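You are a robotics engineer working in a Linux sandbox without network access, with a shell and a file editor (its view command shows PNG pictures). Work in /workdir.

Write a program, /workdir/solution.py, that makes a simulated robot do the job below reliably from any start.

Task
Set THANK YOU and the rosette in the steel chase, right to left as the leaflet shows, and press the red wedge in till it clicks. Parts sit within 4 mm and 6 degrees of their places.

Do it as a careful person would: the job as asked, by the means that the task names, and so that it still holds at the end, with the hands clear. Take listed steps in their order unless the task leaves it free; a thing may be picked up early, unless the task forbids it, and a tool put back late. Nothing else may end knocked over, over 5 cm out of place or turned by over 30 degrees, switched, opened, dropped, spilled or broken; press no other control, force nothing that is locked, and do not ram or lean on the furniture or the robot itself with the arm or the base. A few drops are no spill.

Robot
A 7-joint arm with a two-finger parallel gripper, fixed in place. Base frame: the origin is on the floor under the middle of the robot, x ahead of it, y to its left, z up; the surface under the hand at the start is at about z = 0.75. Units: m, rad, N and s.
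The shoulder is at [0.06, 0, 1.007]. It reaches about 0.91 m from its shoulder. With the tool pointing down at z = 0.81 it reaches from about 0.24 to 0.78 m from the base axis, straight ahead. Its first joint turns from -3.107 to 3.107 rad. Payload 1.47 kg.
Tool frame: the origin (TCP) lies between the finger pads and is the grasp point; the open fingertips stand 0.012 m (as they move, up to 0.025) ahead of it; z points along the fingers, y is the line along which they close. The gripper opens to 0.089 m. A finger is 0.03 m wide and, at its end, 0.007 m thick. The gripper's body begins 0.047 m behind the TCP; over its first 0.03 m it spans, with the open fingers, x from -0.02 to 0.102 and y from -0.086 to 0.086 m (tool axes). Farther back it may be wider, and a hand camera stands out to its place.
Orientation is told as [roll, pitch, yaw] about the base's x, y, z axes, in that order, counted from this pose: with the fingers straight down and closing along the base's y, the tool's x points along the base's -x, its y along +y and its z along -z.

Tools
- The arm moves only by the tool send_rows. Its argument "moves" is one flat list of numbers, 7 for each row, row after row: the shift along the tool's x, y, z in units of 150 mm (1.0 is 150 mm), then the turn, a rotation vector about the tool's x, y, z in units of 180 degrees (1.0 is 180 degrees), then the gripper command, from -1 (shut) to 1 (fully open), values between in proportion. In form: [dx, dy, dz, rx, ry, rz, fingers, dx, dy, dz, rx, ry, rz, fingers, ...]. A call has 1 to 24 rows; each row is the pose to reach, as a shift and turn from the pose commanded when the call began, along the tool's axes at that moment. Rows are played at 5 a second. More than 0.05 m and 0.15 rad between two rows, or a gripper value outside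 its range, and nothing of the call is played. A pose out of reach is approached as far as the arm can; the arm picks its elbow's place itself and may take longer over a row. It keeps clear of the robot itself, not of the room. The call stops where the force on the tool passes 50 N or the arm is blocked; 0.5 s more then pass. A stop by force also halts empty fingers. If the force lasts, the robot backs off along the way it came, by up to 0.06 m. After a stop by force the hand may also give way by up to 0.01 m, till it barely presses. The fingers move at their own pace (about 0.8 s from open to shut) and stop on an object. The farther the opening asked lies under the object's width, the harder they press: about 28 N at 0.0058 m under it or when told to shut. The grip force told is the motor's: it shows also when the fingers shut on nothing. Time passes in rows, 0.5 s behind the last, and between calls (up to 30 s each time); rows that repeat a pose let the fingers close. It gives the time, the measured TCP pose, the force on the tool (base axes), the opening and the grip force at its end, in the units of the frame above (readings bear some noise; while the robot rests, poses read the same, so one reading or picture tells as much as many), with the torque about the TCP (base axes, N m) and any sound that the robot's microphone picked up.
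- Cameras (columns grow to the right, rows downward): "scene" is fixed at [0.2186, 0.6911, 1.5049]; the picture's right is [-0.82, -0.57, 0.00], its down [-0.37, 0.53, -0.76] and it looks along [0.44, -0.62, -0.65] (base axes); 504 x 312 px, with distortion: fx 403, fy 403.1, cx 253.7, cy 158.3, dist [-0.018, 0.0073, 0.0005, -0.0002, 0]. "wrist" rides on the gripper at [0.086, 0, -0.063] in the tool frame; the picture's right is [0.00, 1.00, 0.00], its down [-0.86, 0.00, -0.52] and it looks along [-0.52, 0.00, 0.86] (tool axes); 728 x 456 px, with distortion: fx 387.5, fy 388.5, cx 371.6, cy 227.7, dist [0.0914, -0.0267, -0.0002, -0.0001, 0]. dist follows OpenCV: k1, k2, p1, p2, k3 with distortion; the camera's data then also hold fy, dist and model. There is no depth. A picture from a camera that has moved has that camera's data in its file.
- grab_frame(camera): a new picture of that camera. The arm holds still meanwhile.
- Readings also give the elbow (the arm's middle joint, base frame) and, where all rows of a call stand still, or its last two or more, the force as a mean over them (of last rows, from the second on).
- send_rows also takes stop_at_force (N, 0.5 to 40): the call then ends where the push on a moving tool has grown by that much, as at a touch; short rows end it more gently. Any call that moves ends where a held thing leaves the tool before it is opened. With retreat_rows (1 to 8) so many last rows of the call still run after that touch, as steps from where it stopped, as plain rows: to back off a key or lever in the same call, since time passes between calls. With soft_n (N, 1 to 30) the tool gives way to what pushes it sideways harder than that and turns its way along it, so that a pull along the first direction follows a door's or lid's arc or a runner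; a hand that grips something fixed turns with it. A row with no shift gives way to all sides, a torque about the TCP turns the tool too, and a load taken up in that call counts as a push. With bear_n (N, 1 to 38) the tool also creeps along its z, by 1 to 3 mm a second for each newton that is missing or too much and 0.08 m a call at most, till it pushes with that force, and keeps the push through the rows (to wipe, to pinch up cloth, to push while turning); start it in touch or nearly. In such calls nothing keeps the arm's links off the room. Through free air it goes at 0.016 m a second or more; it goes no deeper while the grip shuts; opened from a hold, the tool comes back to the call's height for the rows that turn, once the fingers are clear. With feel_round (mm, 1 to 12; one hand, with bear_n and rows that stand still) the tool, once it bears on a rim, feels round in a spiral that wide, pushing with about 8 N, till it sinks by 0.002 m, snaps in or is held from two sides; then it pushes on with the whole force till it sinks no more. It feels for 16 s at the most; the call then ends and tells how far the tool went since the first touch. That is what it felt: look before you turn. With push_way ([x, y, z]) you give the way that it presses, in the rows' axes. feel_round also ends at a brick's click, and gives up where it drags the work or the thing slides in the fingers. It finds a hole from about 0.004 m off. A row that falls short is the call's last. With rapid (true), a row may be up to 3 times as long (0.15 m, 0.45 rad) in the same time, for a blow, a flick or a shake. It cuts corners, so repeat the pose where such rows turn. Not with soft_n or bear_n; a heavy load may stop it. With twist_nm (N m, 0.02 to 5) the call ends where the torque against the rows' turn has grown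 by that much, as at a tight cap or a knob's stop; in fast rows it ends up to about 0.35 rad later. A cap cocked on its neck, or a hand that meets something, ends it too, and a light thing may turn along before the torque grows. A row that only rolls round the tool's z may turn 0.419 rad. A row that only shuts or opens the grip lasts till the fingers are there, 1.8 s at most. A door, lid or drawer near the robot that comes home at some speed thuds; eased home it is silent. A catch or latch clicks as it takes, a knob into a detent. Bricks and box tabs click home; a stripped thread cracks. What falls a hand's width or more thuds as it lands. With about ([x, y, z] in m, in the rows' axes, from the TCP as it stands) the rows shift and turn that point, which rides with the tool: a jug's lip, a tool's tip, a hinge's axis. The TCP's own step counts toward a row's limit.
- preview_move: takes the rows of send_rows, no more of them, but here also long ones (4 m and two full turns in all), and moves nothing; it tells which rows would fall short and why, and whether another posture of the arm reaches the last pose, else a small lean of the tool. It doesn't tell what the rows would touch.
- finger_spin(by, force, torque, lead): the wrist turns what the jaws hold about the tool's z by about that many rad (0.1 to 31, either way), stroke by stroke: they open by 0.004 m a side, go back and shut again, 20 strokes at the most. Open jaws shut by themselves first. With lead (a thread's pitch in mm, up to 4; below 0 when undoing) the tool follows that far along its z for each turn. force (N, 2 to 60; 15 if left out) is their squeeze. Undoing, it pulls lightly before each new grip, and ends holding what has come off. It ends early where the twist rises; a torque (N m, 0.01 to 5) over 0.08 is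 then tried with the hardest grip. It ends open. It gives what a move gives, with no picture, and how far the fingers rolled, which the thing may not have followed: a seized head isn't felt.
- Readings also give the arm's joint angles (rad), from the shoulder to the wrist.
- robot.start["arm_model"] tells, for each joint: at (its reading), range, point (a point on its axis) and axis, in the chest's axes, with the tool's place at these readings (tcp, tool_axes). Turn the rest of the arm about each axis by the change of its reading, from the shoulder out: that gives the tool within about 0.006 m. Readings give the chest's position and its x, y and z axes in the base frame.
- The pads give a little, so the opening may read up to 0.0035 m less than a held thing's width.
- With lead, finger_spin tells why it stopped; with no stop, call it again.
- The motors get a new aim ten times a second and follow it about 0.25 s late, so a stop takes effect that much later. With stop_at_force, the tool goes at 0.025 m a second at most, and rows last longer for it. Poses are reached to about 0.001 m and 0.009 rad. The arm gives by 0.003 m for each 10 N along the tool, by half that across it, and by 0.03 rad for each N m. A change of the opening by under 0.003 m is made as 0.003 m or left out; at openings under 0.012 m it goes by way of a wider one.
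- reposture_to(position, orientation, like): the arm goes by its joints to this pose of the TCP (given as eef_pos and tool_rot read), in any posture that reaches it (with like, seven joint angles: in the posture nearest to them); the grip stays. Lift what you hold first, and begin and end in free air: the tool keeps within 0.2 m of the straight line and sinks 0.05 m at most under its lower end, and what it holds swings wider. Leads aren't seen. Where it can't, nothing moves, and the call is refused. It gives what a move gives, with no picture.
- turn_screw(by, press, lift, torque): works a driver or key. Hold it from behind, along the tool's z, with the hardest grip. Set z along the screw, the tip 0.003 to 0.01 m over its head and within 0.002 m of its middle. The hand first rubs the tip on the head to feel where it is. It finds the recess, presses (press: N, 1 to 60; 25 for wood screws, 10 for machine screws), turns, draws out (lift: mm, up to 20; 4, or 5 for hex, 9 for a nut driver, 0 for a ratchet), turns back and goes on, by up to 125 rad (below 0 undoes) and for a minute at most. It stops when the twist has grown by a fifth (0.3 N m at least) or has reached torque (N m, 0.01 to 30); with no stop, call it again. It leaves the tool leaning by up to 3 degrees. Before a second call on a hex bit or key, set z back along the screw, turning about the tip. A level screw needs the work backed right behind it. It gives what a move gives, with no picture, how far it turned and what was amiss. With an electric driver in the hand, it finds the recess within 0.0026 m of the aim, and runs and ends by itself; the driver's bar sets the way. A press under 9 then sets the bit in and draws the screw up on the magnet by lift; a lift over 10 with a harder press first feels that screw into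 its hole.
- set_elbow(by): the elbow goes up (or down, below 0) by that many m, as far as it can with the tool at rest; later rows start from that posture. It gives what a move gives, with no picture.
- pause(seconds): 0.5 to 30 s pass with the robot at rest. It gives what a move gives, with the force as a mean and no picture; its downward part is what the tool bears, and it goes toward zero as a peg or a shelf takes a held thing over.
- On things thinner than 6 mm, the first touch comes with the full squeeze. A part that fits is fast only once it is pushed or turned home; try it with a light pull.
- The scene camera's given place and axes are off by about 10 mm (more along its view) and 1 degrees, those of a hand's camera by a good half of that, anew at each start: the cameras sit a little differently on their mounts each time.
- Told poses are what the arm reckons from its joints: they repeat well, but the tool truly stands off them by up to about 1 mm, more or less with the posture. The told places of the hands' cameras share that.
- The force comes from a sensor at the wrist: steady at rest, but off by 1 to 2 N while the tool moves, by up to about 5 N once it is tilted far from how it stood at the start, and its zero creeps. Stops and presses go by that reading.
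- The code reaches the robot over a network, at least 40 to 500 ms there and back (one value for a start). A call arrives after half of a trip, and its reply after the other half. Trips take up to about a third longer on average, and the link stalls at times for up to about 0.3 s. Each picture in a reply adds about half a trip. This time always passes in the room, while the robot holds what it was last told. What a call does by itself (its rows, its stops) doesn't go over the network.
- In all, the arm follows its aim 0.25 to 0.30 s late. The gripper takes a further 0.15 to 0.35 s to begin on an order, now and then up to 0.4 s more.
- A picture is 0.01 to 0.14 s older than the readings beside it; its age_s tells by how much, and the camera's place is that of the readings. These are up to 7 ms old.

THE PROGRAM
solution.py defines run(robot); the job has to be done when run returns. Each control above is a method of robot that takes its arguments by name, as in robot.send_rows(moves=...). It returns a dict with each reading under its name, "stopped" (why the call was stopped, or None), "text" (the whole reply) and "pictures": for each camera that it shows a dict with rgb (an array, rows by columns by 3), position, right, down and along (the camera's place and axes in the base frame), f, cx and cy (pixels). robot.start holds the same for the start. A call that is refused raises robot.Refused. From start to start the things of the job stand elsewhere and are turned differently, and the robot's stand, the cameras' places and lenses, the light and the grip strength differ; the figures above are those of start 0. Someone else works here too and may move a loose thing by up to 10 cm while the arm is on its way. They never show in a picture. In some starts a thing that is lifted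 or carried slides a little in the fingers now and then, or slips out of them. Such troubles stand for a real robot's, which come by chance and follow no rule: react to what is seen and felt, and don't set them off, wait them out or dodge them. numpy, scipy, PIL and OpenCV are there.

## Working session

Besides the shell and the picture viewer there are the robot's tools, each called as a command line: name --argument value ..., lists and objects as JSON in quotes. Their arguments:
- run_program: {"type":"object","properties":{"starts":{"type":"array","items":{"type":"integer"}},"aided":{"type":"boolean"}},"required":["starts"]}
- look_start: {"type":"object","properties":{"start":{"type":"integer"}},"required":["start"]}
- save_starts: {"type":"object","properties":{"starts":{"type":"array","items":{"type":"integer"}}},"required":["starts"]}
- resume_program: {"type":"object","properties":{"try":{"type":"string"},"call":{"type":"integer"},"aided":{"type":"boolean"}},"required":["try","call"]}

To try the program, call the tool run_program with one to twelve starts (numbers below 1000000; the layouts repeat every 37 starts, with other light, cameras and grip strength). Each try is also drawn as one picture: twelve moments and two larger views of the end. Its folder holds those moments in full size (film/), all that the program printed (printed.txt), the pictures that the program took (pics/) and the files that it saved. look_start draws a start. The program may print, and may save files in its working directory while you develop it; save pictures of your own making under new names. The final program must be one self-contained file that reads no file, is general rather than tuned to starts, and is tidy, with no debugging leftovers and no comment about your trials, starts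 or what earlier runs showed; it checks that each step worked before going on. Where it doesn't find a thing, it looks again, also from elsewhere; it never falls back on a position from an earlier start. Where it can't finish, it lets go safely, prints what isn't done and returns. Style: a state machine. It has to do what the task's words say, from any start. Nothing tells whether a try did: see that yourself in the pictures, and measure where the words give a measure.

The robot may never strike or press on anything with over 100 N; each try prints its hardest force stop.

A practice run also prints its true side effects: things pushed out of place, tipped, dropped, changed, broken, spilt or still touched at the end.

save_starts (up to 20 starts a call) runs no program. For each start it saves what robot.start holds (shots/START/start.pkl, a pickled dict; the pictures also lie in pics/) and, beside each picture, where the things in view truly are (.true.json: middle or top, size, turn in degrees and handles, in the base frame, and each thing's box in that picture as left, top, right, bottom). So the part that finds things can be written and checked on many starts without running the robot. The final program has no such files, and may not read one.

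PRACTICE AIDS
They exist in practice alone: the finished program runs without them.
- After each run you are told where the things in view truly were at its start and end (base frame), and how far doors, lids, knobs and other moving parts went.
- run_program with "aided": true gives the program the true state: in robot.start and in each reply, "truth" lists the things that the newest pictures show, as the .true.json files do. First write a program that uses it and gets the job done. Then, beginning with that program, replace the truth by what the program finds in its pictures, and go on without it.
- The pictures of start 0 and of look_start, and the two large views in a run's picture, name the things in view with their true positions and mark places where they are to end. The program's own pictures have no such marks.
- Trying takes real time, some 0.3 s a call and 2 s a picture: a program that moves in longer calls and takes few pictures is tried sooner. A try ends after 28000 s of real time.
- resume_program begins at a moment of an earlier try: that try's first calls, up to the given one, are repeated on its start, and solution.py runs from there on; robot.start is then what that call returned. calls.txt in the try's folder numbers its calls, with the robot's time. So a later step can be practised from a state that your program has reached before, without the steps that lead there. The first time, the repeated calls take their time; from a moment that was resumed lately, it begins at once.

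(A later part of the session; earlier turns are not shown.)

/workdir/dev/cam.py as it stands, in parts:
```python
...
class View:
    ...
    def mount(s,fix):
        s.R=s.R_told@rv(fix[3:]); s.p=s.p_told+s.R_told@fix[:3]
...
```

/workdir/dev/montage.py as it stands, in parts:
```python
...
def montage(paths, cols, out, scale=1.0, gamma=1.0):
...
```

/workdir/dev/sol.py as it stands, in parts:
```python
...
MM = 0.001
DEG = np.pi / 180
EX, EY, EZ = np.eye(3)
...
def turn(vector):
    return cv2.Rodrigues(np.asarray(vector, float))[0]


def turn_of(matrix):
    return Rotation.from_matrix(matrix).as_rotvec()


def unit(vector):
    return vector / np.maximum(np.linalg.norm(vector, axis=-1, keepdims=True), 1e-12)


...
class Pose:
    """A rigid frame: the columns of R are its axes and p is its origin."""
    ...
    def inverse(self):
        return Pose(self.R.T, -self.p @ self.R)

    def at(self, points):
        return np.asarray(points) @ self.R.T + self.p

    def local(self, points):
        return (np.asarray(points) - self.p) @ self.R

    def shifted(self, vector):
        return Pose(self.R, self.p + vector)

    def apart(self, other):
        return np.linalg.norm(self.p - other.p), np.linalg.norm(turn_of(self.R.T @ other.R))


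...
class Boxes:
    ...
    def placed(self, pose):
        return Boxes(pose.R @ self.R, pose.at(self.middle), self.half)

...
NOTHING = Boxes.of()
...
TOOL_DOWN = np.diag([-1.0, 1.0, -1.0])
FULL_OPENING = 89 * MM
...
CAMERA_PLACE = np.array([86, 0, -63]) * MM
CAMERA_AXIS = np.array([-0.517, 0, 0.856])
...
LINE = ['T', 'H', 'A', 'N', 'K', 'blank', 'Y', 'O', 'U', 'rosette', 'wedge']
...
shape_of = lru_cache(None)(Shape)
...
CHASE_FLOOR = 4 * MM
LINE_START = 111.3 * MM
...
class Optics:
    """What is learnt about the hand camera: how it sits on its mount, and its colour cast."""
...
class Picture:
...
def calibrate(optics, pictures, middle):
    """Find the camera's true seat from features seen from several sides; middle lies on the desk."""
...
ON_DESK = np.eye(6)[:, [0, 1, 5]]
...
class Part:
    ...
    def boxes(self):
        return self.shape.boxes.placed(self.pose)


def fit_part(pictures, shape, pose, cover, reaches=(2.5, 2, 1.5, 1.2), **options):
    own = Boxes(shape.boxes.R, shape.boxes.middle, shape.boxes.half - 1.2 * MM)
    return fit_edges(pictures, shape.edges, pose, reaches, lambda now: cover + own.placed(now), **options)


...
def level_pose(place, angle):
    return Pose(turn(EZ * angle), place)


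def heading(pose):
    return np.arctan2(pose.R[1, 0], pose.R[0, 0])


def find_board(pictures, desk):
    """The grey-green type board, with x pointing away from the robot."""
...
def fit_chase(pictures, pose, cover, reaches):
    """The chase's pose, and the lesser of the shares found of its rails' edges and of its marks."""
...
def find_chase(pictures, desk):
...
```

```bash
cd /workdir; cat src/d_find.py; cat dev/base.py dev/build.py dev/util.py dev/t8.py dev/ex3.py
```

```text
# ---------------------------------------------------------------- finding things

PLAN_CORNER = np.array([0.26, -0.44])
PLAN_SIZE = np.array([0.64, 0.96])


def plan_lattice(height, step):
    """Points over the whole work area; columns run along x and rows along y."""
    columns, rows = (PLAN_SIZE / step).round().astype(int)
    return lattice(np.r_[PLAN_CORNER, height], step * EX, step * EY, columns, rows)


def level_pose(place, angle):
    return Pose(turn(EZ * angle), place)


def heading(pose):
    return np.arctan2(pose.R[1, 0], pose.R[0, 0])


def find_board(pictures, desk):
    """The grey-green type board, with x pointing away from the robot."""
    points = plan_lattice(desk + BOARD_TOP, 2 * MM)
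    green, _ = plan_view(pictures, lambda picture: ramp(-picture.tones[1], 0.015, 0.035)
                         * (picture.tones[0] < 0.04), points)
    mask = cv2.morphologyEx((green > 0.5).astype(np.uint8), cv2.MORPH_OPEN, np.ones((3, 3)))
    mask = cv2.morphologyEx(mask, cv2.MORPH_CLOSE, np.ones((5, 5)))
    count, labels, stats, _ = cv2.connectedComponentsWithStats(mask)
    for label in sorted(range(1, count), key=lambda k: -stats[k, cv2.CC_STAT_AREA])[:3]:
        (x, y), size, angle = cv2.minAreaRect((points[labels == label][:, :2] / MM).astype(np.float32))
        if size[0] > size[1]:
            size, angle = size[::-1], angle + 90
        if abs(size[0] - 176) < 40 and abs(size[1] - 264) < 40:
            return level_pose((x * MM, y * MM, desk), ((angle + 90) % 180 - 90) * DEG)
    return None


def find_back_edge(pictures, board):
    """Where the things behind the board begin: a frame on their front line, with x pointing into them."""
    points = board.at(lattice(np.array([94, -120, 10]) * MM, EX * MM, EY * 2 * MM, 70, 120))
    light, count = plan_view(pictures, lambda picture: ramp(picture.tones[2], 1.1, 1.6), points)
    best = (0.12, 103 * MM, 0.0)
    for slope in np.arange(-8, 8.1, 0.5) * DEG:
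        shear = np.array([[1, 2 * slope, -120 * slope], [0, 1, 0]])
        strips = cv2.warpAffine(light.astype(np.float32), shear, (70, 120), flags=cv2.WARP_INVERSE_MAP + 1,
                                borderMode=cv2.BORDER_REPLICATE)
        profile = np.median(strips, 0)
        rise = (profile[4:] - profile[:-4]) * (np.maximum.accumulate(profile)[:-4] < 0.3)
        best = max(best, (rise.max(), (96 + rise.argmax()) * MM, slope))
    return board * level_pose((best[1], 0, 0), -best[2])


def chase_pattern(angle, step):
    """What the chase looks like from above: grey rails, red marks and bare desk round it."""
    local = level_pose((0, 0, 0), angle).local(lattice(-140 * MM * (EX + EY), step * EX, step * EY, 141, 141))
    x, y = local[..., 0] / MM, np.abs(local[..., 1]) / MM
    inside = (np.abs(x) < 123) & (y < 30)
    pattern = 1.0 * (inside & ((y > 13) | (np.abs(x) > 112)))
    pattern[(np.abs(x + 100.5) < 9) & (np.abs(y - 21) < 6)] = 3
    border = (np.abs(x) < 133) & (y < 42) & ~inside
    pattern[border] = -pattern.sum() / border.sum()
    return (pattern / pattern[inside].sum()).astype(np.float32)


def fit_chase(pictures, pose, cover, reaches):
    """The chase's pose, and the lesser of the shares found of its rails' edges and of its marks."""
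    pose, support = fit_edges(pictures, CHASE_EDGES, pose, reaches, lambda _: cover, ON_DESK, (10, 5))
    marks = CHASE_EDGES[CHASE_EDGES[:, 12:].any(1)]
    found = [edge_offsets(picture, marks, pose, 2 * MM, cover) for picture in pictures]
    offset, contrast = (np.concatenate([each[k] for each in found]) for k in (1, 2))
    if len(offset) > 15:
        support = min(support, np.mean((np.abs(offset) < 1.5 * MM) & (contrast > 4)))
    return pose, support


def find_chase(pictures, desk):
    step = 2 * MM
    points = plan_lattice(desk + CHASE_TOP, step)
    look, _ = plan_view(pictures, lambda picture: 1 - 2 * ramp(picture.tones[0], 0.01, 0.06)
                        + 3 * ramp(picture.tones[1], 0.08, 0.16), points)
    look = np.pad(look.astype(np.float32), 70)
    guesses = []
    for angle in np.arange(0, 360, 4) * DEG:
        _, best, _, (column, row) = cv2.minMaxLoc(cv2.matchTemplate(look, chase_pattern(angle, step), cv2.TM_CCORR))
        guesses.append((best, angle, points[row, column] - CHASE_TOP * EZ))
    fits = [fit_chase(pictures, level_pose(place, angle), NOTHING, (6, 5, 3, 2, 1.5))
            for _, angle, place in sorted(guesses, key=lambda guess: -guess[0])[:4]]
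    pose, support = max(fits, key=lambda fit: fit[1])
    return pose if support > 0.3 else None


def solid_places(pictures, desk, evidence, allowed):
    """Places that look like the inside of a part from every side, the likeliest first."""
    blurred = {picture: cv2.GaussianBlur(evidence(picture), (0, 0), 1.5) for picture in pictures}
    layers = []
    for height in np.array([7, 12, 17, 22, 30]) * MM:
        points = plan_lattice(desk + height, 2 * MM)
        mean, count = plan_view(pictures, blurred.get, points)
        layers.append(cv2.blur(np.where((count >= 2) & allowed(points), mean, -1).astype(np.float32), (6, 6)))
    best, level = np.max(layers, 0), np.argmax(layers, 0)
    places = []
    while best.max() > 0.05 and len(places) < 32:
        row, column = np.unravel_index(best.argmax(), best.shape)
        places.append(np.r_[points[row, column, :2] - MM, desk + (7, 12, 17, 22, 30)[level[row, column]] * MM])
        cv2.circle(best, (int(column), int(row)), 8, -1, -1)
    return places


def boxes_of(parts):
    return sum((part.boxes for part in parts), NOTHING)


def rate_part(pictures, name, pose, cover):
    """Fit a named part, and rate it by its edges and, if it shows, by its face."""
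    shape = shape_of(name)
    pose, support = fit_part(pictures, shape, pose, cover)
    if name not in GLYPHS:
        return Part(name, pose, support)
    match, seen = glyph_match(pictures, shape, pose, cover)
    match += 0.1 * (name == 'rosette')
    return Part(name, pose, match + 0.3 * support) if match > 0.7 and seen > 0.3 else Part(name, pose, 0.0, False)


def read_block(pictures, region, names, cover):
    """The letter block here, if its face can be read."""
    readings = []
    for rough in region.search(shape_of('block')):
        pose, _ = fit_part(pictures, shape_of('block'), rough, cover, (3, 2.5))
        for match, name, guess in glyph_guesses(pictures, pose, names, cover)[:3]:
            if match > 0.4:
                readings.append(rate_part(pictures, name, guess, cover))
        if any(reading.merit > 1.05 for reading in readings):
            break
    best = max(readings, key=lambda reading: reading.merit, default=None)
    return best if best and best.sure else None


def explained(region, shape, pose):
    """Share of a shape's silhouette that has its colours, from -1 to 1."""
    return region.rate(shape, pose.R[None], pose.p[None])[0] / (shape.skin[:, 6].sum() / 4)


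def fit_plain(pictures, region, name, cover):
    """The best fit of the blank or the wedge here."""
    shape = shape_of(name)
    fits = [rate_part(pictures, name, rough, cover) for rough in region.search(shape)]
    for fit in fits:
        fit.merit = fit.merit + 0.3 * explained(region, shape, fit.pose)
    return max(fits, key=lambda fit: fit.merit)


def rim_evidence(pictures, shape, pose, cover):
    """How well a thin band of rubber round the face, and no bare wood on it, shows in the pictures."""
    x, y = shape.half[:2]
    normals = np.repeat([EX, -EX, EY, -EY, EZ], 5, 0)
    along = np.tile(np.linspace(-0.7, 0.7, 5), 5)[:, None]
    rim = normals * (x, y, 0) + np.abs(normals[:, [1, 0, 2]]) * (x, y, 0) * along + 11.2 * MM * EZ
    rim[20:] += along[20:] * (x, y, 0)
    total = 0.0
    for picture in pictures:
        slant = np.maximum(normals @ unit(pose.local(picture.eye)), 0)
        slant *= picture.shows(pose.at(rim)) & ~cover.hide(pose.at(rim + normals * MM), picture.eye)
        pink = [picture.sample(picture.tones[1], pose.at(rim - depth * MM * EZ)[None])[0] for depth in (0, 4)]
        band = np.r_[(pink[0] - pink[1])[:20], pink[0][20:] - 0.025]
        total += slant @ np.clip(band, -0.06, 0.06) / 0.06 / 5
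    return total / len(pictures)


def fit_unread(pictures, region, names, cover):
    """The best fit here of one of the named letter blocks, going by its outline and rubber rim alone."""
    fits = []
    for rough in region.search(shape_of('block'))[:2]:
        turned = [rough * Pose(quarter) for quarter in QUARTER_TURNS]
        turned.sort(key=lambda pose: -rim_evidence(pictures, shape_of('block'), pose, cover))
        for name, pose in itertools.product(names, turned[:8]):
            shape = shape_of(name)
            plain = shape.edges[shape.edges[:, 12] == WARM[0]]
            pose, support = fit_edges(pictures, plain, pose, (3, 2, 1.5, 1.2), lambda _: cover)
            merit = support + 0.3 * explained(region, shape, pose) + 0.3 * rim_evidence(pictures, shape, pose, cover)
            fits.append(Part(name, pose, merit, False))
    return max(fits, key=lambda fit: fit.merit)


def find_parts(pictures, desk, allowed, known, fixed):
    """All parts in the pictures apart from the known ones; fixed are other things that hide them."""
    parts = list(known)

    def wanted(names):
        return [name for name in names if all(part.name != name for part in parts)]

    def studies(places):
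        for place in places:
            seeing = [picture for picture in pictures if picture.shows(place)[0]]
            if len(seeing) >= 2 and all(np.linalg.norm((part.pose.p - place)[:2]) > 13 * MM for part in parts):
                near = boxes_of(part for part in parts if np.linalg.norm(part.pose.p - place) < 90 * MM)
                yield seeing, Region(seeing, place, near), near + fixed

    def fits_in(part):
        return (part.boxes.lowest() > desk - 4 * MM and allowed(part.pose.p)
                and part.boxes.gaps(boxes_of(parts)).min(initial=1) > -4 * MM)

    def take_best(fits, least):
        best = max(filter(fits_in, fits), key=lambda fit: fit.merit, default=None)
        if best and best.merit > least:
            parts.append(best)

    places = solid_places(pictures, desk, lambda picture: picture.classes[:2].max(0), allowed)
    for seeing, region, cover in studies(places):
        if wanted(GLYPHS):
            take_best(filter(None, [read_block(seeing, region, wanted(GLYPHS), cover)]), 0.9)
    if wanted(['wedge']):
        red = solid_places(pictures, desk, lambda picture: picture.classes[RED_CLASS], allowed)[:5]
        take_best([fit_plain(seeing, region, 'wedge', cover) for seeing, region, cover in studies(red)], 0.6)
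    if wanted(['blank']):
        take_best([fit_plain(seeing, region, 'blank', cover) for seeing, region, cover in studies(places)], 0.55)
    letters = [name for name in LINE if name in GLYPHS]
    for seeing, region, cover in studies(places):
        if wanted(letters):
            take_best([fit_unread(seeing, region, wanted(letters), cover)], 0.55)
    return parts[len(known):]
import numpy as np, cv2, pickle, json
from scipy.spatial.transform import Rotation as Rot
R0 = np.diag([-1.0, 1.0, -1.0])
def rot_of(rpy): return Rot.from_euler('xyz', rpy).as_matrix() @ R0
def rpy_of(R): return Rot.from_matrix(R @ R0).as_euler('xyz')
def rv(v): return Rot.from_rotvec(v).as_matrix()
CAM_P=np.array([0.086,0,-0.063])
class Kin:
    def __init__(s,start):
        m=start['arm_model']; o=np.array(start['chest position'])
        s.at=np.array(m['at']); s.lim=np.array(m['range']); s.pt=np.array(m['point'])+o
        s.ax=np.array(m['axis']); s.ax/=np.linalg.norm(s.ax,axis=1)[:,None]
        s.tcp=np.array(m['tcp'])+o; s.R=rot_of(start['tool_rot'])
    def fk(s,q):
        R=np.eye(3); t=np.zeros(3); P=[];A=[]
        for k in range(7):
            P.append(R@s.pt[k]+t); A.append(R@s.ax[k])
            Q=cv2.Rodrigues(s.ax[k]*(q[k]-s.at[k]))[0]
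            t=t+R@(s.pt[k]-Q@s.pt[k]); R=R@Q
        p=R@s.tcp+t; P=np.array(P);A=np.array(A)
        return p,R@s.R,np.vstack([np.cross(A,p-P).T,A.T]),P
    def ik(s,p,R,q,it=60):
        q=np.array(q,float)
        for _ in range(it):
            a,B,J,_P=s.fk(q); e=np.r_[p-a,Rot.from_matrix(R@B.T).as_rotvec()]
            Ji=J.T@np.linalg.inv(J@J.T+1e-4*np.eye(6))
            n=np.zeros(7); n[2]=-0.5*q[2]
            d=Ji@e+(np.eye(7)-Ji@J)@n
            q=np.clip(q+d*min(1,0.4/np.abs(d).max()),s.lim[:,0],s.lim[:,1])
        return q,np.abs(e).max()
class Arm:
    def __init__(s, robot):
        s.robot=robot; s.last=robot.start; s.grip=1.0; s.sync(); s.log=[]; s.kin=Kin(robot.start)
    def sync(s):
        s.p=np.array(s.last['eef_pos'],float); s.R=rot_of(s.last['tool_rot'])
    def path(s, poses, step=0.045, turn=0.14):
        rows=[]; p,R,g=s.p,s.R,s.grip
        for q,Q,h in poses:
            w=Rot.from_matrix(R.T@Q).as_rotvec()
            n=max(1,int(np.ceil(np.linalg.norm(q-p)/step)),int(np.ceil(np.linalg.norm(w)/turn)))
            for k in range(1,n+1): rows.append((p+(q-p)*k/n,R@rv(w*k/n),h))
            p,R,g=q,Q,h
        return rows
    def play(s, rows, **kw):
        for i in range(0,len(rows),24):
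            part=rows[i:i+24]; mv=[]
            for q,Q,h in part:
                mv+=list(s.R.T@(q-s.p)/0.15)+list(Rot.from_matrix(s.R.T@Q).as_rotvec()/np.pi)+[h]
            s.last=s.robot.send_rows(moves=[float(x) for x in mv],**kw)
            s.grip=part[-1][2]; s.sync()
            if s.last['stopped']:
                print('STOP',s.last['stopped']); break
        return s.last
    def go(s,p=None,R=None,g=None,step=0.045,turn=0.14,hold=0,**kw):
        p=s.p if p is None else np.array(p,float); R=s.R if R is None else R; g=s.grip if g is None else g
        return s.play(s.path([(p,R,g)]*(1+hold),step,turn),**kw)
    def repost(s,p,R):
        az=np.arctan2(p[1],p[0]); yaw=rpy_of(R)[2]
        best=None
        for j7 in (-2,0,2):
            q,e=s.kin.ik(np.array(p),R,[az,0.2,0,1.3,0,1.1,j7])
            if best is None or e<best[1]: best=(q,e)
        print('like',np.round(best[0],2),best[1])
        s.last=s.robot.reposture_to(position=[float(x) for x in p],orientation=[float(x) for x in rpy_of(R)],like=[float(x) for x in best[0]]); s.sync()
        return s.last
    def to(s,p,yaw,pitch=0.0,g=None,hold=0,**kw):
        p=np.array(p,float); r0,p0,y0=rpy_of(s.R); y0%=2*np.pi
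        if hasattr(s,'yaw'): y0=s.yaw+(y0-s.yaw+np.pi)%(2*np.pi)-np.pi
        n=max(1,int(np.ceil(np.linalg.norm(p-s.p)/0.045)),int(np.ceil(np.hypot(yaw-y0,pitch-p0)/0.13)))
        g=s.grip if g is None else g
        rows=[(s.p+(p-s.p)*k/n,rot_of([r0*(1-k/n),p0+(pitch-p0)*k/n,y0+(yaw-y0)*k/n]),g) for k in range(1,n+1)]
        s.yaw=yaw
        return s.play(rows+rows[-1:]*hold,**kw)
    def shot(s,name='wrist'):
        r=s.robot.grab_frame(camera=name); r['state']=s.last; s.log.append(r); return r
    def save(s,fn='log.pkl'): pickle.dump(s.log,open(fn,'wb'))
def campose(target, dist, pitch=0.0, yaw=0.0):
    R=rot_of([0,pitch,yaw]); along=R@np.array([-0.515,0,0.857])
    c=np.array(target)-dist*along
    return c-R@CAM_P,R
import glob,sys
src=''.join(open(f).read() for f in sorted(glob.glob('/workdir/src/*.py')))
open('/workdir/dev/sol.py','w').write(src)
if len(sys.argv)>1:
    extra=''.join('\n\n'+open(f'/workdir/dev/{n}').read() for n in sys.argv[1:] if n!='final')
    open('/workdir/solution.py','w').write(src+extra)
import pickle, time, glob
from sol import *
import sol
from montage import montage
np.set_printoptions(precision=3,suppress=True,linewidth=170)
def tool_of(r): return Pose(Rotation.from_euler('xyz',r['tool_rot']).as_matrix()@TOOL_DOWN,r['eef_pos'])
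def load_old(path,n=6):
    L=pickle.load(open(path,'rb')); o=Optics()
    P=[Picture(r['pictures']['wrist'],tool_of(r['state']),r['state']['grip_width'],o) for r in L]
    T={t['name'].replace('letter ','').replace(' block','').replace(' space','').replace('locking ',''):t for r in L for t in r.get('truth',[])}
    T={(k.upper() if len(k)==1 else k):v for k,v in T.items()}
    B=np.array(T['type board']['centre']); B[2]=0.75
    ok=calibrate(o,P[:n],B)
    [p.refresh() for p in P]
    return P,T,o,ok
def true_pose(t): return Pose(turn(EZ*t['yaw']*DEG),t['centre'])
def draw(pic,items,centre=None,size=0.03,out=200,gamma=0.7):
    """items: list of (edges,pose,colour)"""
    if centre is None: k=out/pic.raw.shape[1]; A=np.array([[k,0,0],[0,k,0]]); shape=(out,int(pic.raw.shape[0]*k))
    else:
        uv=pic.project(centre); s=size*pic.focal[0]/pic.camera.local(centre)[2]; k=out/2/s
        A=np.array([[k,0,out/2-k*uv[0]],[0,k,out/2-k*uv[1]]]); shape=(out,out)
    im=cv2.warpAffine(np.ascontiguousarray(pic.raw[...,::-1]),A,shape,flags=cv2.INTER_CUBIC)
    im=(255*(im/255.)**gamma).astype(np.uint8)
    for e,pose,col in items:
        sight=unit(pose.local(pic.eye)-e[:,:3]); f=(e[:,6:9]*sight).sum(1); b=(e[:,9:12]*sight).sum(1)
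        keep=np.where(~e[:,9:12].any(1),f>0.1,(f>0)&(b<=0))
        for u in pic.project(pose.at(e[keep,:3]))@A[:,:2].T+A[:,2]:
            if np.abs(u).max()<5000: cv2.circle(im,(int(u[0]*16),int(u[1]*16)),16,col,-1,cv2.LINE_AA,4)
    return im
from util import *
import sys
def report(parts,T):
    o=[]
    for n in LINE+SPARES:
        p=next((p for p in parts if p.name==n),None)
        if p is None: o.append(f'{n}:MISSING'); continue
        if n not in T: continue
        t=T[n]; tilt=np.degrees(np.arccos(np.clip(p.pose.R[2,2],-1,1)))
        if n=='blank': tilt=min(tilt,180-tilt); tt=min(t['tilt'],180-t['tilt'])
        else: tt=t['tilt']
        d=np.linalg.norm(p.pose.p-t['centre'])*1e3
        dy=(np.degrees(heading(p.pose))-t['yaw']+180)%360-180
        if n in TWO_WAY: dy=(dy+90)%180-90
        bad=d>2.5 or abs(tilt-tt)>4 or (abs(dy)>4 and tt<45)
        if bad or tt>5 or not p.sure or n in('blank','wedge') or p.merit<1.05: o.append(f"{'BAD ' if bad else ''}{n}{'' if p.sure else '?'}:m{p.merit:.2f} d{d:.1f} t{tilt:.0f}/{tt}"+(f' y{dy:.0f}' if tt<45 else ''))
    return ' | '.join(o)
if __name__=='__main__':
  for s in [int(a) for a in sys.argv[1:]] or (0,2,11,24,30,35):
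    P,T,o,ok=load_old(f'../runs/006_start{s}/log.pkl'); t=time.time()
    b=find_board(P,0.75); b,sup=fit_edges(P,BOARD_EDGES,b,(8,5,3,1.5),freedom=ON_DESK); be=find_back_edge(P,b)
    c=find_chase(P,0.75)
    print(s,'board',(b.p-T['type board']['centre'])*1e3,'back',b.local(be.p)[0],heading(be)/DEG,T.get('clear hood',{}).get('centre',[0])[0]-b.p[0],'chase',(c.p-T['steel chase']['centre'])*1e3,heading(c)/DEG-T['steel chase']['yaw'],round(time.time()-t,1))
    t=time.time()
    parts=find_parts(P,0.75,lambda p:be.local(p)[...,0]<-0.003,[],NOTHING)
    print('  ',report(parts,T),round(time.time()-t,1))
def run(robot):
    np.set_printoptions(precision=4,suppress=True,linewidth=150)
    a=Arm(robot); PI=np.pi
    p,R=campose([0.56,0.04,0.76],0.45,0.5,PI)
    a.repost(p,R); a.yaw=PI
    a.go(g=-1,hold=1)
    r=a.shot(); T={t['name']:t for t in r['truth']}
    B=np.array(T['letter s block']['centre']); B[2]=0.76
    def look(t,d,pitch=0,yaw=PI):
        p,R=campose(t,d,pitch,yaw); r=a.to(p,yaw,pitch,hold=1)
        if np.linalg.norm(p-a.p)>0.003 or abs(r['joint angles'][2])>0.5: print(np.round(p-a.p,4),r['joint angles'])
        return a.shot()
    Y=np.array([0,1,0]); X=np.array([1,0,0])
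    look(B+0.07*Y+0.02*X,0.28,0.2,PI+0.7)
    look(B+0.07*Y,0.30,0.05,PI+2.3)
    look(B-0.04*X,0.30,0.45,PI)
    look(B-0.07*Y+0.02*X,0.28,0.2,PI-0.7)
    look(B-0.07*Y,0.30,0.05,PI-2.3)
    C=np.array(T['steel chase']['centre'])
    look(C,0.30,0.35,PI-1.4)
    a.save()
```

View /workdir/start0/pics/000_scene.png

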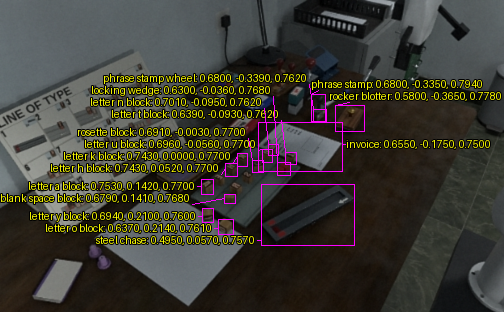

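```bash
cd /workdir; ls runs runs/006_start0 runs/006_start0/pics; cat dev/montage.py; python3 - <<'E'
import pickle
L=pickle.load(open('runs/006_start0/log.pkl','rb'))
for t in L[0]['truth']: print(t)
print(L[1]['state']['text'])
E
```

```text
runs:
002_start1
004_start1
005_start1
006_start0
006_start11
006_start2
006_start24
006_start30
006_start35

runs/006_start0:
calls.txt
film
film.png
log.pkl
pics
printed.txt
solution.py

runs/006_start0/pics:
000_scene.json
000_scene.png
000_wrist.json
000_wrist.png
004_wrist.json
004_wrist.png
006_wrist.json
006_wrist.png
009_wrist.json
009_wrist.png
011_wrist.json
011_wrist.png
014_wrist.json
014_wrist.png
016_wrist.json
016_wrist.png
019_wrist.json
019_wrist.png
import sys, cv2, numpy as np
def montage(paths, cols, out, scale=1.0, gamma=1.0):
    ims=[]
    for p in paths:
        im=cv2.imread(p) if isinstance(p,str) else p
        if scale!=1: im=cv2.resize(im,None,fx=scale,fy=scale,interpolation=cv2.INTER_CUBIC if scale>1 else cv2.INTER_AREA)
        if gamma!=1: im=(255*(im/255.)**gamma).astype(np.uint8)
        ims.append(im)
    h=max(i.shape[0] for i in ims); w=max(i.shape[1] for i in ims)
    rows=(len(ims)+cols-1)//cols
    M=np.zeros((rows*h,cols*w,3),np.uint8)
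    for k,i in enumerate(ims):
        if i.ndim==2: i=cv2.cvtColor(i,cv2.COLOR_GRAY2BGR)
        M[(k//cols)*h:(k//cols)*h+i.shape[0],(k%cols)*w:(k%cols)*w+i.shape[1]]=i
    cv2.imwrite(out,M)
{'name': 'steel chase', 'centre': [0.495, 0.057, 0.757], 'size': [0.248, 0.061, 0.014], 'yaw': -111.0, 'tilt': 0, 'foot_top_z': [0.75, 0.764]}
{'name': 'letter t block', 'centre': [0.639, -0.093, 0.762], 'size': [0.018, 0.024, 0.023], 'yaw': 99.0, 'tilt': 1, 'foot_top_z': [0.75, 0.774]}
{'name': 'letter h block', 'centre': [0.743, 0.052, 0.77], 'size': [0.02, 0.024, 0.023], 'yaw': -90.0, 'tilt': 0, 'foot_top_z': [0.758, 0.781]}
{'name': 'letter a block', 'centre': [0.753, 0.142, 0.77], 'size': [0.021, 0.024, 0.023], 'yaw': 169.0, 'tilt': 0, 'foot_top_z': [0.758, 0.781]}
{'name': 'letter n block', 'centre': [0.701, -0.095, 0.762], 'size': [0.02, 0.024, 0.023], 'yaw': -179.0, 'tilt': 1, 'foot_top_z': [0.75, 0.774]}
{'name': 'letter k block', 'centre': [0.743, 0.0, 0.77], 'size': [0.02, 0.024, 0.023], 'yaw': -90.0, 'tilt': 0, 'foot_top_z': [0.758, 0.781]}
{'name': 'blank space block', 'centre': [0.679, 0.141, 0.768], 'size': [0.012, 0.024, 0.02], 'yaw': 121.0, 'tilt': 0, 'foot_top_z': [0.758, 0.777]}
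{'name': 'letter y block', 'centre': [0.694, 0.21, 0.76], 'size': [0.02, 0.024, 0.023], 'yaw': 91.0, 'tilt': 90, 'foot_top_z': [0.75, 0.77]}
{'name': 'letter o block', 'centre': [0.637, 0.214, 0.761], 'size': [0.021, 0.024, 0.023], 'yaw': 82.0, 'tilt': 90, 'foot_top_z': [0.75, 0.771]}
{'name': 'letter u block', 'centre': [0.696, -0.056, 0.77], 'size': [0.02, 0.024, 0.023], 'yaw': 100.0, 'tilt': 0, 'foot_top_z': [0.758, 0.781]}
{'name': 'rosette block', 'centre': [0.691, -0.003, 0.77], 'size': [0.027, 0.024, 0.023], 'yaw': 45.0, 'tilt': 0, 'foot_top_z': [0.758, 0.781]}
{'name': 'locking wedge', 'centre': [0.63, -0.036, 0.768], 'size': [0.02, 0.024, 0.036], 'yaw': 78.0, 'tilt': 90, 'foot_top_z': [0.758, 0.778]}
{'name': 'letter s block', 'centre': [0.687, 0.052, 0.77], 'size': [0.018, 0.024, 0.023], 'yaw': -90.0, 'tilt': 0, 'foot_top_z': [0.758, 0.781]}
{'name': 'letter r block', 'centre': [0.687, 0.104, 0.77], 'size': [0.019, 0.024, 0.023], 'yaw': -90.0, 'tilt': 0, 'foot_top_z': [0.758, 0.781]}
{'name': 'type board', 'centre': [0.687, 0.052, 0.755], 'size': [0.264, 0.176, 0.011], 'yaw': -90.0, 'tilt': 0, 'foot_top_z': [0.75, 0.761]}
{'name': 'letter e block', 'centre': [0.743, 0.104, 0.77], 'size': [0.017, 0.024, 0.023], 'yaw': -90.0, 'tilt': 0, 'foot_top_z': [0.758, 0.781]}
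time_s: 8.7
eef_pos: [0.7234, 0.1364, 0.9442]
tool_rot: [-0.002, 0.199, -2.438]
contact_force: [-0.2, 0.1, 0.2]
torque: [-0.01, -0.02, 0.0]
grip_width: 0.0
grip_force: 23.4
joint angles: [0.141, 0.613, 0.045, 1.304, 0.087, 1.056, -0.565]
elbow: [0.2689, 0.0319, 1.2161]
joints allow a turn about the tool's z of: [3.84, -2.793]
chest position: [0.0001, -0.0001, 1.0069]
chest axes: [[1.0, 0.0, 0.0], [0.0, 1.0, 0.0], [0.0, 0.0, 1.0]]
```

```bash
cd /workdir/dev; python3 -c "
from montage import montage
import glob
f=sorted(glob.glob('../runs/006_start0/pics/0*_wrist.png'))
montage([f[1],f[2],f[4],f[7]],2,'/tmp/m.png',1.0,0.7)
"; python3 - <<'E'
import json,glob
for s in (1,3,4,5):
    T={}
    for f in glob.glob(f'/workdir/shots/{s}/pics/*.true.json'):
        d=json.load(open(f))
        for t in (d if isinstance(d,list) else d.get('things',d)): T[t['name']]=t
    print(s,[(n.replace('letter ','').replace(' block',''),t['centre'],t['yaw'],t['tilt']) for n,t in T.items() if 'block' in n or 'wedge' in n or 'chase' in n or 'board' in n])
E
```

```text
1 [('steel chase', [0.42, 0.103, 0.757], -119.0, 0), ('t', [0.623, -0.033, 0.77], 165.0, 0), ('h', [0.693, 0.002, 0.77], -90.0, 0), ('a', [0.705, 0.105, 0.77], -170.0, 0), ('n', [0.519, -0.102, 0.76], -159.0, 90), ('k', [0.693, -0.05, 0.77], -90.0, 0), ('blank space', [0.584, -0.051, 0.768], 92.0, 0), ('y', [0.581, 0.106, 0.77], -90.0, 0), ('o', [0.637, 0.106, 0.77], -90.0, 0), ('u', [0.638, -0.116, 0.77], 31.0, 0), ('rosette', [0.581, 0.054, 0.77], -90.0, 0), ('locking wedge', [0.581, -0.102, 0.776], -90.0, 0), ('s', [0.637, 0.002, 0.77], -90.0, 0), ('r', [0.637, 0.054, 0.77], -90.0, 0), ('type board', [0.637, 0.002, 0.755], -90.0, 0), ('e', [0.693, 0.054, 0.77], -90.0, 0)]
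3 [('steel chase', [0.458, 0.225, 0.757], 92.0, 0), ('t', [0.593, 0.091, 0.77], -158.0, 0), ('h', [0.698, 0.151, 0.77], -87.0, 0), ('a', [0.699, 0.243, 0.77], -153.0, 0), ('n', [0.703, 0.047, 0.77], -87.0, 0), ('k', [0.701, 0.099, 0.77], -87.0, 0), ('blank space', [0.654, 0.112, 0.768], 56.0, 0), ('y', [0.581, 0.249, 0.77], -87.0, 0), ('o', [0.637, 0.252, 0.77], -87.0, 0), ('u', [0.647, 0.044, 0.77], -87.0, 0), ('rosette', [0.583, 0.197, 0.77], -87.0, 0), ('locking wedge', [0.591, 0.041, 0.776], -87.0, 0), ('s', [0.642, 0.148, 0.77], -87.0, 0)]
4 [('steel chase', [0.445, 0.086, 0.757], -76.0, 0), ('t', [0.637, 0.05, 0.77], -90.0, 0), ('h', [0.693, 0.102, 0.77], -90.0, 0), ('a', [0.705, 0.19, 0.77], -179.0, 0), ('n', [0.693, -0.002, 0.77], -90.0, 0), ('k', [0.693, 0.05, 0.77], -90.0, 0), ('blank space', [0.594, 0.169, 0.768], 161.0, 0), ('y', [0.683, 0.245, 0.766], -12.0, 31), ('o', [0.633, 0.232, 0.77], 127.0, 0), ('u', [0.624, -0.026, 0.77], 75.0, 0), ('rosette', [0.575, 0.063, 0.77], 141.0, 0), ('locking wedge', [0.581, -0.002, 0.776], -90.0, 0)]
5 [('steel chase', [0.517, 0.076, 0.757], -95.0, 0), ('t', [0.673, 0.002, 0.77], 171.0, 0), ('h', [0.743, 0.052, 0.77], -90.0, 0), ('a', [0.743, 0.156, 0.77], -90.0, 0), ('n', [0.743, -0.052, 0.77], -90.0, 0), ('k', [0.743, 0.0, 0.77], -90.0, 0), ('blank space', [0.676, 0.142, 0.768], -67.0, 0), ('y', [0.621, -0.065, 0.77], -118.0, 0), ('o', [0.661, 0.215, 0.761], 92.0, 90), ('u', [0.687, -0.052, 0.77], -90.0, 0), ('rosette', [0.631, 0.104, 0.77], -90.0, 0), ('locking wedge', [0.675, -0.094, 0.764], -90.0, 94), ('r', [0.687, 0.104, 0.77], -90.0, 0), ('s', [0.687, 0.052, 0.77], -90.0, 0), ('type board', [0.687, 0.052, 0.755], -90.0, 0), ('e', [0.743, 0.104, 0.77], -90.0, 0)]
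```

View /tmp/m.png

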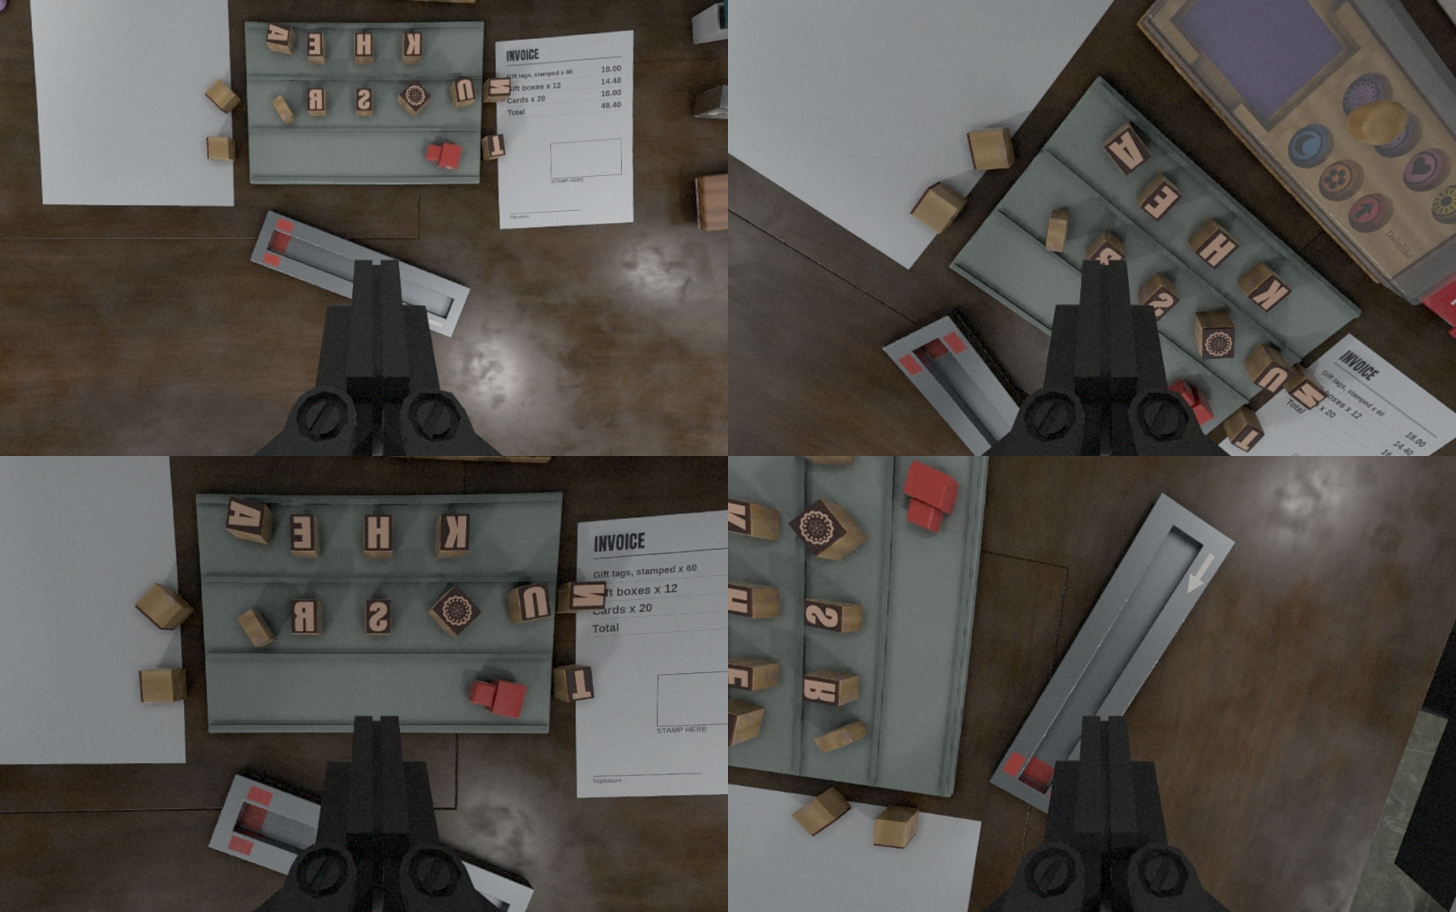

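```bash
cd /workdir; cat > src/e_arm.py <<'E'


# ---------------------------------------------------------------- the arm

def tool_pose(readings):
    return Pose(Rotation.from_euler('xyz', readings['tool_rot']).as_matrix() @ TOOL_DOWN, readings['eef_pos'])


def tool_axes(yaw, pitch=0.0):
    """The hand with its camera towards the heading yaw, and that side raised by pitch."""
    return turn(EZ * (yaw + np.pi)) @ turn(EY * pitch) @ TOOL_DOWN


def viewpoint(target, distance, yaw, pitch):
    """The tool pose that puts the target in the middle of the hand camera's picture."""
    axes = tool_axes(yaw, pitch)
    return Pose(axes, target - axes @ (CAMERA_PLACE + distance * CAMERA_AXIS))


class Chain:
    """The arm's kinematics."""

    def __init__(self, start):
        model, chest = start['arm_model'], Pose(np.transpose(start['chest axes']), start['chest position'])
        self.rest, self.limits = np.array(model['at']), np.transpose(model['range'])
        self.points, self.axes = chest.at(model['point']), unit(np.array(model['axis']) @ chest.R.T)
        self.tool = Pose(tool_pose(start).R, chest.at(model['tcp']))

    def forward(self, joints):
        """The tool's pose and its Jacobian."""
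        R, p, points, axes = np.eye(3), np.zeros(3), [], []
        for point, axis, angle in zip(self.points, self.axes, joints - self.rest):
            points.append(R @ point + p)
            axes.append(R @ axis)
            R = R @ turn(axis * angle)
            p = points[-1] - R @ point
        pose = Pose(R, p) * self.tool
        return pose, np.vstack([np.cross(axes, pose.p - np.array(points)).T, np.transpose(axes)])

    def solve(self, pose, seed=None):
        """Joint angles for the pose, with the elbow up and clear of the joints' ends, or None."""
        joints = np.array([np.arctan2(pose.p[1], pose.p[0]), 0.3, 0, 1.2, 0, 0.9, 0]) if seed is None else seed.copy()
        if seed is None:
            twist = self.forward(joints)[0].R.T @ pose.R
            joints[6] = np.arctan2(twist[1, 0] - twist[0, 1], twist[0, 0] + twist[1, 1])
        for _ in range(30):
            now, jacobian = self.forward(joints)
            error = np.r_[pose.p - now.p, turn_of(pose.R @ now.R.T)]
            if np.abs(error).max() < 5e-4 and abs(joints[2]) < 0.02:
                if seed is None:
                    joints[6] = (joints[6] + np.pi) % (2 * np.pi) - np.pi
                inside = (joints > self.limits[0] + 0.08) & (joints < self.limits[1] - 0.08)
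                return joints if inside.all() and joints[3] < 2.45 else None
            jacobian = np.vstack([jacobian, np.eye(7)[2]])
            step = np.linalg.solve(jacobian.T @ jacobian + 1e-5 * np.eye(7), jacobian.T @ np.r_[error, -joints[2]])
            joints += step * min(1, 0.5 / np.abs(step).max())
        return None


class Arm:
    def __init__(self, robot):
        self.robot, self.chain, self.optics = robot, Chain(robot.start), Optics()
        self.asked = FULL_OPENING
        self.note(robot.start)

    def note(self, reply):
        """Keep a reply's readings; False if the call was stopped."""
        self.reply, self.tool, self.opening = reply, tool_pose(reply), reply['grip_width']
        self.joints, self.force = np.array(reply['joint angles']), np.array(reply['contact_force'])
        return not reply.get('stopped')

    def play(self, poses, **options):
        """Go through the poses, one in each row."""
        for first in range(0, len(poses), 20):
            steps = [self.tool.inverse() * pose for pose in poses[first:first + 20]]
            rows = [np.r_[step.p / 0.15, turn_of(step.R) / np.pi, self.asked / FULL_OPENING * 2 - 1] for step in steps]
            if not self.note(self.robot.send_rows(moves=np.ravel(rows).tolist(), **options)):
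                return False
        return True

    def line(self, goal, stride=30 * MM, **options):
        distance, angle = self.tool.apart(goal)
        count = int(max(distance / stride, angle / 0.12)) + 1
        spin = turn_of(goal.R @ self.tool.R.T)
        return self.play([Pose(turn(spin * share) @ self.tool.R, self.tool.p + (goal.p - self.tool.p) * share)
                          for share in np.arange(1, count + 1) / count], **options)

    def shift(self, vector, **options):
        return self.line(self.tool.shifted(vector), **options)

    def grip(self, opening):
        self.asked = float(np.clip(opening, 0, FULL_OPENING))
        return self.play([self.tool])

    def swing(self, goal):
        """The poses of a straight way to the goal, with the hand turning as the joints allow."""
        joints = self.chain.solve(goal)
        if joints is None:
            return None
        count = int(max(np.linalg.norm(goal.p - self.tool.p) / (40 * MM), np.abs(joints - self.joints).sum() / 0.3,
                        np.abs(joints - self.joints).max() / 0.12)) + 1
        while True:
            shares = np.arange(count + 1) / count
            turns = [self.chain.forward(self.joints + (joints - self.joints) * share)[0].R for share in shares]
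            first, last = turn_of(self.tool.R @ turns[0].T), turn_of(goal.R @ turns[-1].T)
            poses = [Pose(turn(first + (last - first) * share) @ axes, self.tool.p + (goal.p - self.tool.p) * share)
                     for share, axes in zip(shares, turns)]
            if all(a.apart(b)[1] < 0.135 for a, b in zip(poses, poses[1:])):
                return poses[1:]
            count += 3

    def reposture(self, goal):
        angles = Rotation.from_matrix(goal.R @ TOOL_DOWN).as_euler('xyz')
        return self.note(self.robot.reposture_to(position=goal.p.tolist(), orientation=angles.tolist(),
                                                 like=self.chain.solve(goal).tolist()))

    def pause(self, seconds=0.5):
        self.note(self.robot.pause(seconds=seconds))

    def picture(self):
        data = self.robot.grab_frame(camera='wrist')['pictures']['wrist']
        return Picture(data, self.tool, self.opening, self.optics)
E
cat > dev/hk.py <<'E'
import pickle
np.set_printoptions(precision=4,suppress=True,linewidth=170)
LOG=[]; TRUTH={}
def short(n):
    n=n.replace('letter ','').replace(' block','').replace(' space','').replace('locking ','')
    return n.upper() if len(n)==1 else n
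def _picture(self):
    r=self.robot.grab_frame(camera='wrist'); r['state']=self.reply; r['mount']=self.optics.mount.copy(); LOG.append(r)
    for t in r.get('truth',[]): TRUTH[short(t['name'])]=t
    return Picture(r['pictures']['wrist'],self.tool,self.opening,self.optics)
Arm.picture=_picture
def save(): pickle.dump(LOG,open('log.pkl','wb'))
def tpose(n): return Pose(turn(EZ*TRUTH[n]['yaw']*DEG),TRUTH[n]['centre'])
def survey(a):
    a.reposture(viewpoint(np.array([0.56,0.04,0.76]),0.45,0,0.5))
    P=[a.picture()]
    B=find_board(P,0.75).p+0.01*EZ
    for t,d,y,p in ((B+(0.02,0.07,0),0.28,0.7,0.2),(B+(0,0.07,0),0.3,2.3,0.05),(B-0.04*EX,0.3,0,0.45),(B+(0.02,-0.07,0),0.28,-0.7,0.2),(B-0.07*EY,0.3,-2.3,0.05)):
        g=viewpoint(t,d,y,p); w=a.swing(g)
        if w is None: print('noik',t); continue
        a.play(w+w[-1:]); P.append(a.picture())
    print('calib',calibrate(a.optics,P,B-0.01*EZ),a.optics.mount)
    return P
def go(a,g):
    w=a.swing(g); ok=a.play(w+w[-1:])
    if not ok or a.tool.apart(g)[0]>0.002: print('GO',a.reply['stopped'],a.tool.apart(g),a.joints)
E
cat > dev/ex4.py <<'E'
def run(robot):
    a=Arm(robot); P=survey(a); chase=find_chase(P,0.75); print('chase',chase.p,heading(chase)/DEG,TRUTH['steel chase'])
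    x=LINE_START
    for n in LINE:
        sh=shape_of(n); w=sh.half[0]*2
        pose,sup=fit_part(P,sh,tpose(n),NOTHING)
        pose=level_pose(pose.p,heading(pose))
        top=sh.half[2]; depth=0.010 if n!='blank' else 0.007
        best=None
        for k in (0,1):
            G=Pose(turn(EZ*np.pi*k)@TOOL_DOWN,(w/2-0.016 if n!='wedge' else -0.007,0,top-depth+0.025))
            place=chase*Pose(p=(x-w/2-0.0005,0,CHASE_FLOOR+top))
            q=[a.chain.solve(pose*G),a.chain.solve(place*G)]
            if q[0] is not None and q[1] is not None and (best is None or k==0): best=G
        G=best; g=pose*G
        a.asked=0.038
        go(a,g.shifted(0.06*EZ)); pic0=a.picture()
        p2,s2=fit_part([pic0],sh,pose,NOTHING,freedom=ON_DESK)
        g=p2*G
        a.line(g,stop_at_force=8); a.line(g); a.grip(0); a.pause()
        G=p2.inverse()*a.tool
        print(n,'refit',(p2.p-pose.p)*1e3,round(s2,2),'grip',a.opening,a.reply['grip_force'],a.force)
        a.picture()
        a.shift(0.05*EZ)
        g=place*G
        go(a,g.shifted(0.05*EZ)); a.line(g.shifted(0.016*EZ)); a.line(g.shifted(0.016*EZ)); pic=a.picture()
        held,s3=fit_part([pic],sh,a.tool*G.inverse(),NOTHING,freedom=ON_DESK)
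        c2,s4=fit_chase([pic],chase,sh.boxes.placed(held),(2,1.5,1))
        print('   held',place.local(held.p)*1e3,round((heading(held)-heading(place))/DEG,2),round(s3,2),'chase',chase.local(c2.at(chase.local(place.p)))*1e3-chase.local(place.p)*1e3,round((heading(c2)-heading(chase))/DEG,2),round(s4,2))
        G=held.inverse()*a.tool; g=c2*chase.inverse()*place*G
        a.line(g.shifted(0.014*EZ))
        ok=a.line(g.shifted(-0.004*EZ),stride=0.002,stop_at_force=4)
        print('   down',ok,(a.tool.p-g.p)*1e3,a.force,a.reply['torque'], a.reply['text'].split('\n')[0][:80])
        a.picture()
        a.grip(0.036); a.shift(0.05*EZ); a.picture(); print('   truth',chase.local(TRUTH[n]['centre'])*1e3,TRUTH[n]['tilt'],TRUTH[n]['yaw'],'aim',(x-w/2)*1e3)
        x-=w+0.0001
    a.grip(0); top=np.array(TRUTH['wedge']['centre'])+0.0178*EZ
    a.line(Pose(a.tool.R,top+0.035*EZ))
    for f in (3,10,20,30,38):
        a.shift(-0.02*EZ,stride=0.002,stop_at_force=f); print(f,a.tool.p[2]-0.0245-0.75,a.force,[l for l in a.reply['text'].split('\n') if 'ound' in l or 'lick' in l or 'top' in l])
        if 'click' in a.reply['text']: print(a.reply); break
    a.shift(0.1*EZ); a.picture()
    save()
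E
python3 dev/build.py hk.py ex4.py
```

```text
(no output)
```

run_program --starts '[3]' --aided true

```text
start 3: the program ran to its end; ended at 380 s after 236 calls; force stops 0; side effects: none; picture: runs/007_start3/film.png
truly, at the start (base frame, m): steel chase middle [0.458, 0.225, 0.757], turned 92.0 degrees; letter t block middle [0.593, 0.091, 0.77], turned -158.0 degrees; letter h block middle [0.698, 0.151, 0.77], turned -87.0 degrees; letter a block middle [0.699, 0.243, 0.77], turned -153.0 degrees; letter n block middle [0.703, 0.047, 0.77], turned -87.0 degrees; letter k block middle [0.701, 0.099, 0.77], turned -87.0 degrees; blank space block middle [0.654, 0.112, 0.768], turned 56.0 degrees; letter y block middle [0.581, 0.249, 0.77], turned -87.0 degrees; letter o block middle [0.637, 0.252, 0.77], turned -87.0 degrees; letter u block middle [0.647, 0.044, 0.77], turned -87.0 degrees; rosette block middle [0.583, 0.197, 0.77], turned -87.0 degrees; locking wedge middle [0.591, 0.041, 0.776], turned -87.0 degrees; invoice middle [0.605, -0.075, 0.75], its own corners [[0.496, -0.007, 0.75], [0.504, -0.154, 0.75], [0.714, -0.144, 0.75], [0.706, 0.004, 0.75]], 100% lying open; rocker blotter middle [0.53, -0.265, 0.778], turned -84.0 degrees; phrase stamp middle [0.63, -0.235, 0.794], turned -95.0 degrees; letter s block middle [0.642, 0.148, 0.77], turned -87.0 degrees
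truly, at the end (base frame, m): steel chase middle [0.458, 0.225, 0.757], turned 92.0 degrees; letter t block middle [0.454, 0.327, 0.766], turned 92.0 degrees; letter h block middle [0.455, 0.293, 0.764], turned -19.0 degrees; letter a block middle [0.46, 0.291, 0.786], turned 90.0 degrees; letter n block middle [0.456, 0.27, 0.766], turned 93.0 degrees; letter k block middle [0.458, 0.238, 0.764], turned -114.0 degrees; blank space block middle [0.459, 0.233, 0.784], turned 91.0 degrees; letter y block middle [0.459, 0.202, 0.764], turned -106.0 degrees; letter o block middle [0.458, 0.195, 0.786], turned 92.0 degrees; letter u block middle [0.46, 0.175, 0.766], turned 92.0 degrees; rosette block middle [0.461, 0.151, 0.766], turned 90.0 degrees; locking wedge middle [0.547, 0.067, 0.768], turned -145.0 degrees; letter s block middle [0.645, 0.149, 0.77], turned -86.0 degrees; type board middle [0.645, 0.149, 0.755], turned -86.0 degrees; letter r block middle [0.641, 0.2, 0.77], turned -86.0 degrees; invoice middle [0.605, -0.075, 0.75], its own corners [[0.496, -0.007, 0.75], [0.504, -0.154, 0.75], [0.714, -0.144, 0.75], [0.706, 0.004, 0.75]], 100% lying open
truly, parts that move: red ink pad lid turns from 0 (shut) to 125 (open) degrees: -0 at the start, -0 to -0 on the way, -0 at the end
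 [-22.7039   2.5783  19.    ] 90 6.0 aim -9.100000000000012
O refit [-0.0592  0.2289  0.    ] 0.88 grip 0.024 27.9 [-0.6 -0.1  0. ]
   held [ 0.7161 -2.7197 15.9555] -0.84 0.28 chase [0.6218 0.7513 0.    ] -0.19 0.8
   down False [-1.2034 -0.9379  8.0416] [-0.6 -0.2  2.8] [0.03, -0.05, -0.01] time_s: 264.1
   truth [-29.6994   2.8269  36.    ] 0 93.0 aim -29.400000000000013
U refit [-0.5963 -0.1818  0.    ] 0.8 grip 0.024 28.1 [-0.4 -0.2  0.1]
   held [-1.1912 -1.5919 15.439 ] 0.15 0.87 chase [0.2553 0.9128 0.    ] 0.08 0.86
   down False [ 0.0524 -0.0735 -0.1316] [-0.4 -0.4  0.4] [0.04, -0.03, -0.01] time_s: 297.2
   truth [-48.7585   1.5029  16.    ] 0 92.0 aim -49.65000000000001
rosette refit [-0.0414  0.2641  0.    ] 0.72 grip 0.024 27.5 [-0.4 -0.2  0. ]
   held [-0.5975  0.012  15.9064] 2.31 0.75 chase [0.1734 1.0989 0.    ] 0.08 0.88
   down False [-0.3834  0.3415 -0.7953] [-0.8 -0.2  0.4] [0.04, -0.05, 0.01] time_s: 328.8
   truth [-72.7789   1.3559  16.    ] 0 90.0 aim -72.90000000000002
wedge refit [-0.4819 -0.1872  0.    ] 0.83 grip 0.0159 27.7 [-0.1 -0.1  0.3]
GO stopped in row 12: the held thing left the tool; the commanded pose is now the measured one (np.float64(0.08591630288433742), np.float64(1.8498637547657668)) [ 0.173  0.194 -0.009  2.142 -0.012  0.808 -0.143]
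   held [ 0.7206 -1.01   15.536 ] 1.99 0.14 chase [0.203  0.9208 0.    ] 0.02 0.95
   down True [-0.4423  0.0858 -4.9872] [-0.4 -0.2 -0.1] [0.03, -0.06, 0.0] time_s: 360.2
   truth [-161.4593  -72.5412   18.    ] 0 -146.0 aim -96.10000000000002
3 0.03590000000000004 [-0.6 -0.3  0.1] ["stopped in row 8: the force on the tool changed by as much as was asked; the commanded pose now lies on the row's line, as far along as the tool got"]
10 0.035700000000000065 [-0.5 -0.1  0.1] ["stopped in row 5: the force on the tool changed by as much as was asked; the commanded pose now lies on the row's line, as far along as the tool got"]
20 0.035600000000000076 [-0.8 -0.3  0.7] ["stopped in row 7: the force on the tool changed by as much as was asked; the commanded pose now lies on the row's line, as far along as the tool got"]
30 0.03600000000000003 [-2.  -0.1  2.4] ["stopped in row 10: the force on the tool changed by as much as was asked; the commanded pose now lies on the row's line, as far along as the tool got"]
38 0.0363 [-2.7 -0.1  4.1] ["stopped in row 11: the force on the tool changed by as much as was asked; the commanded pose now lies on the row's line, as far along as the tool got"]
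```

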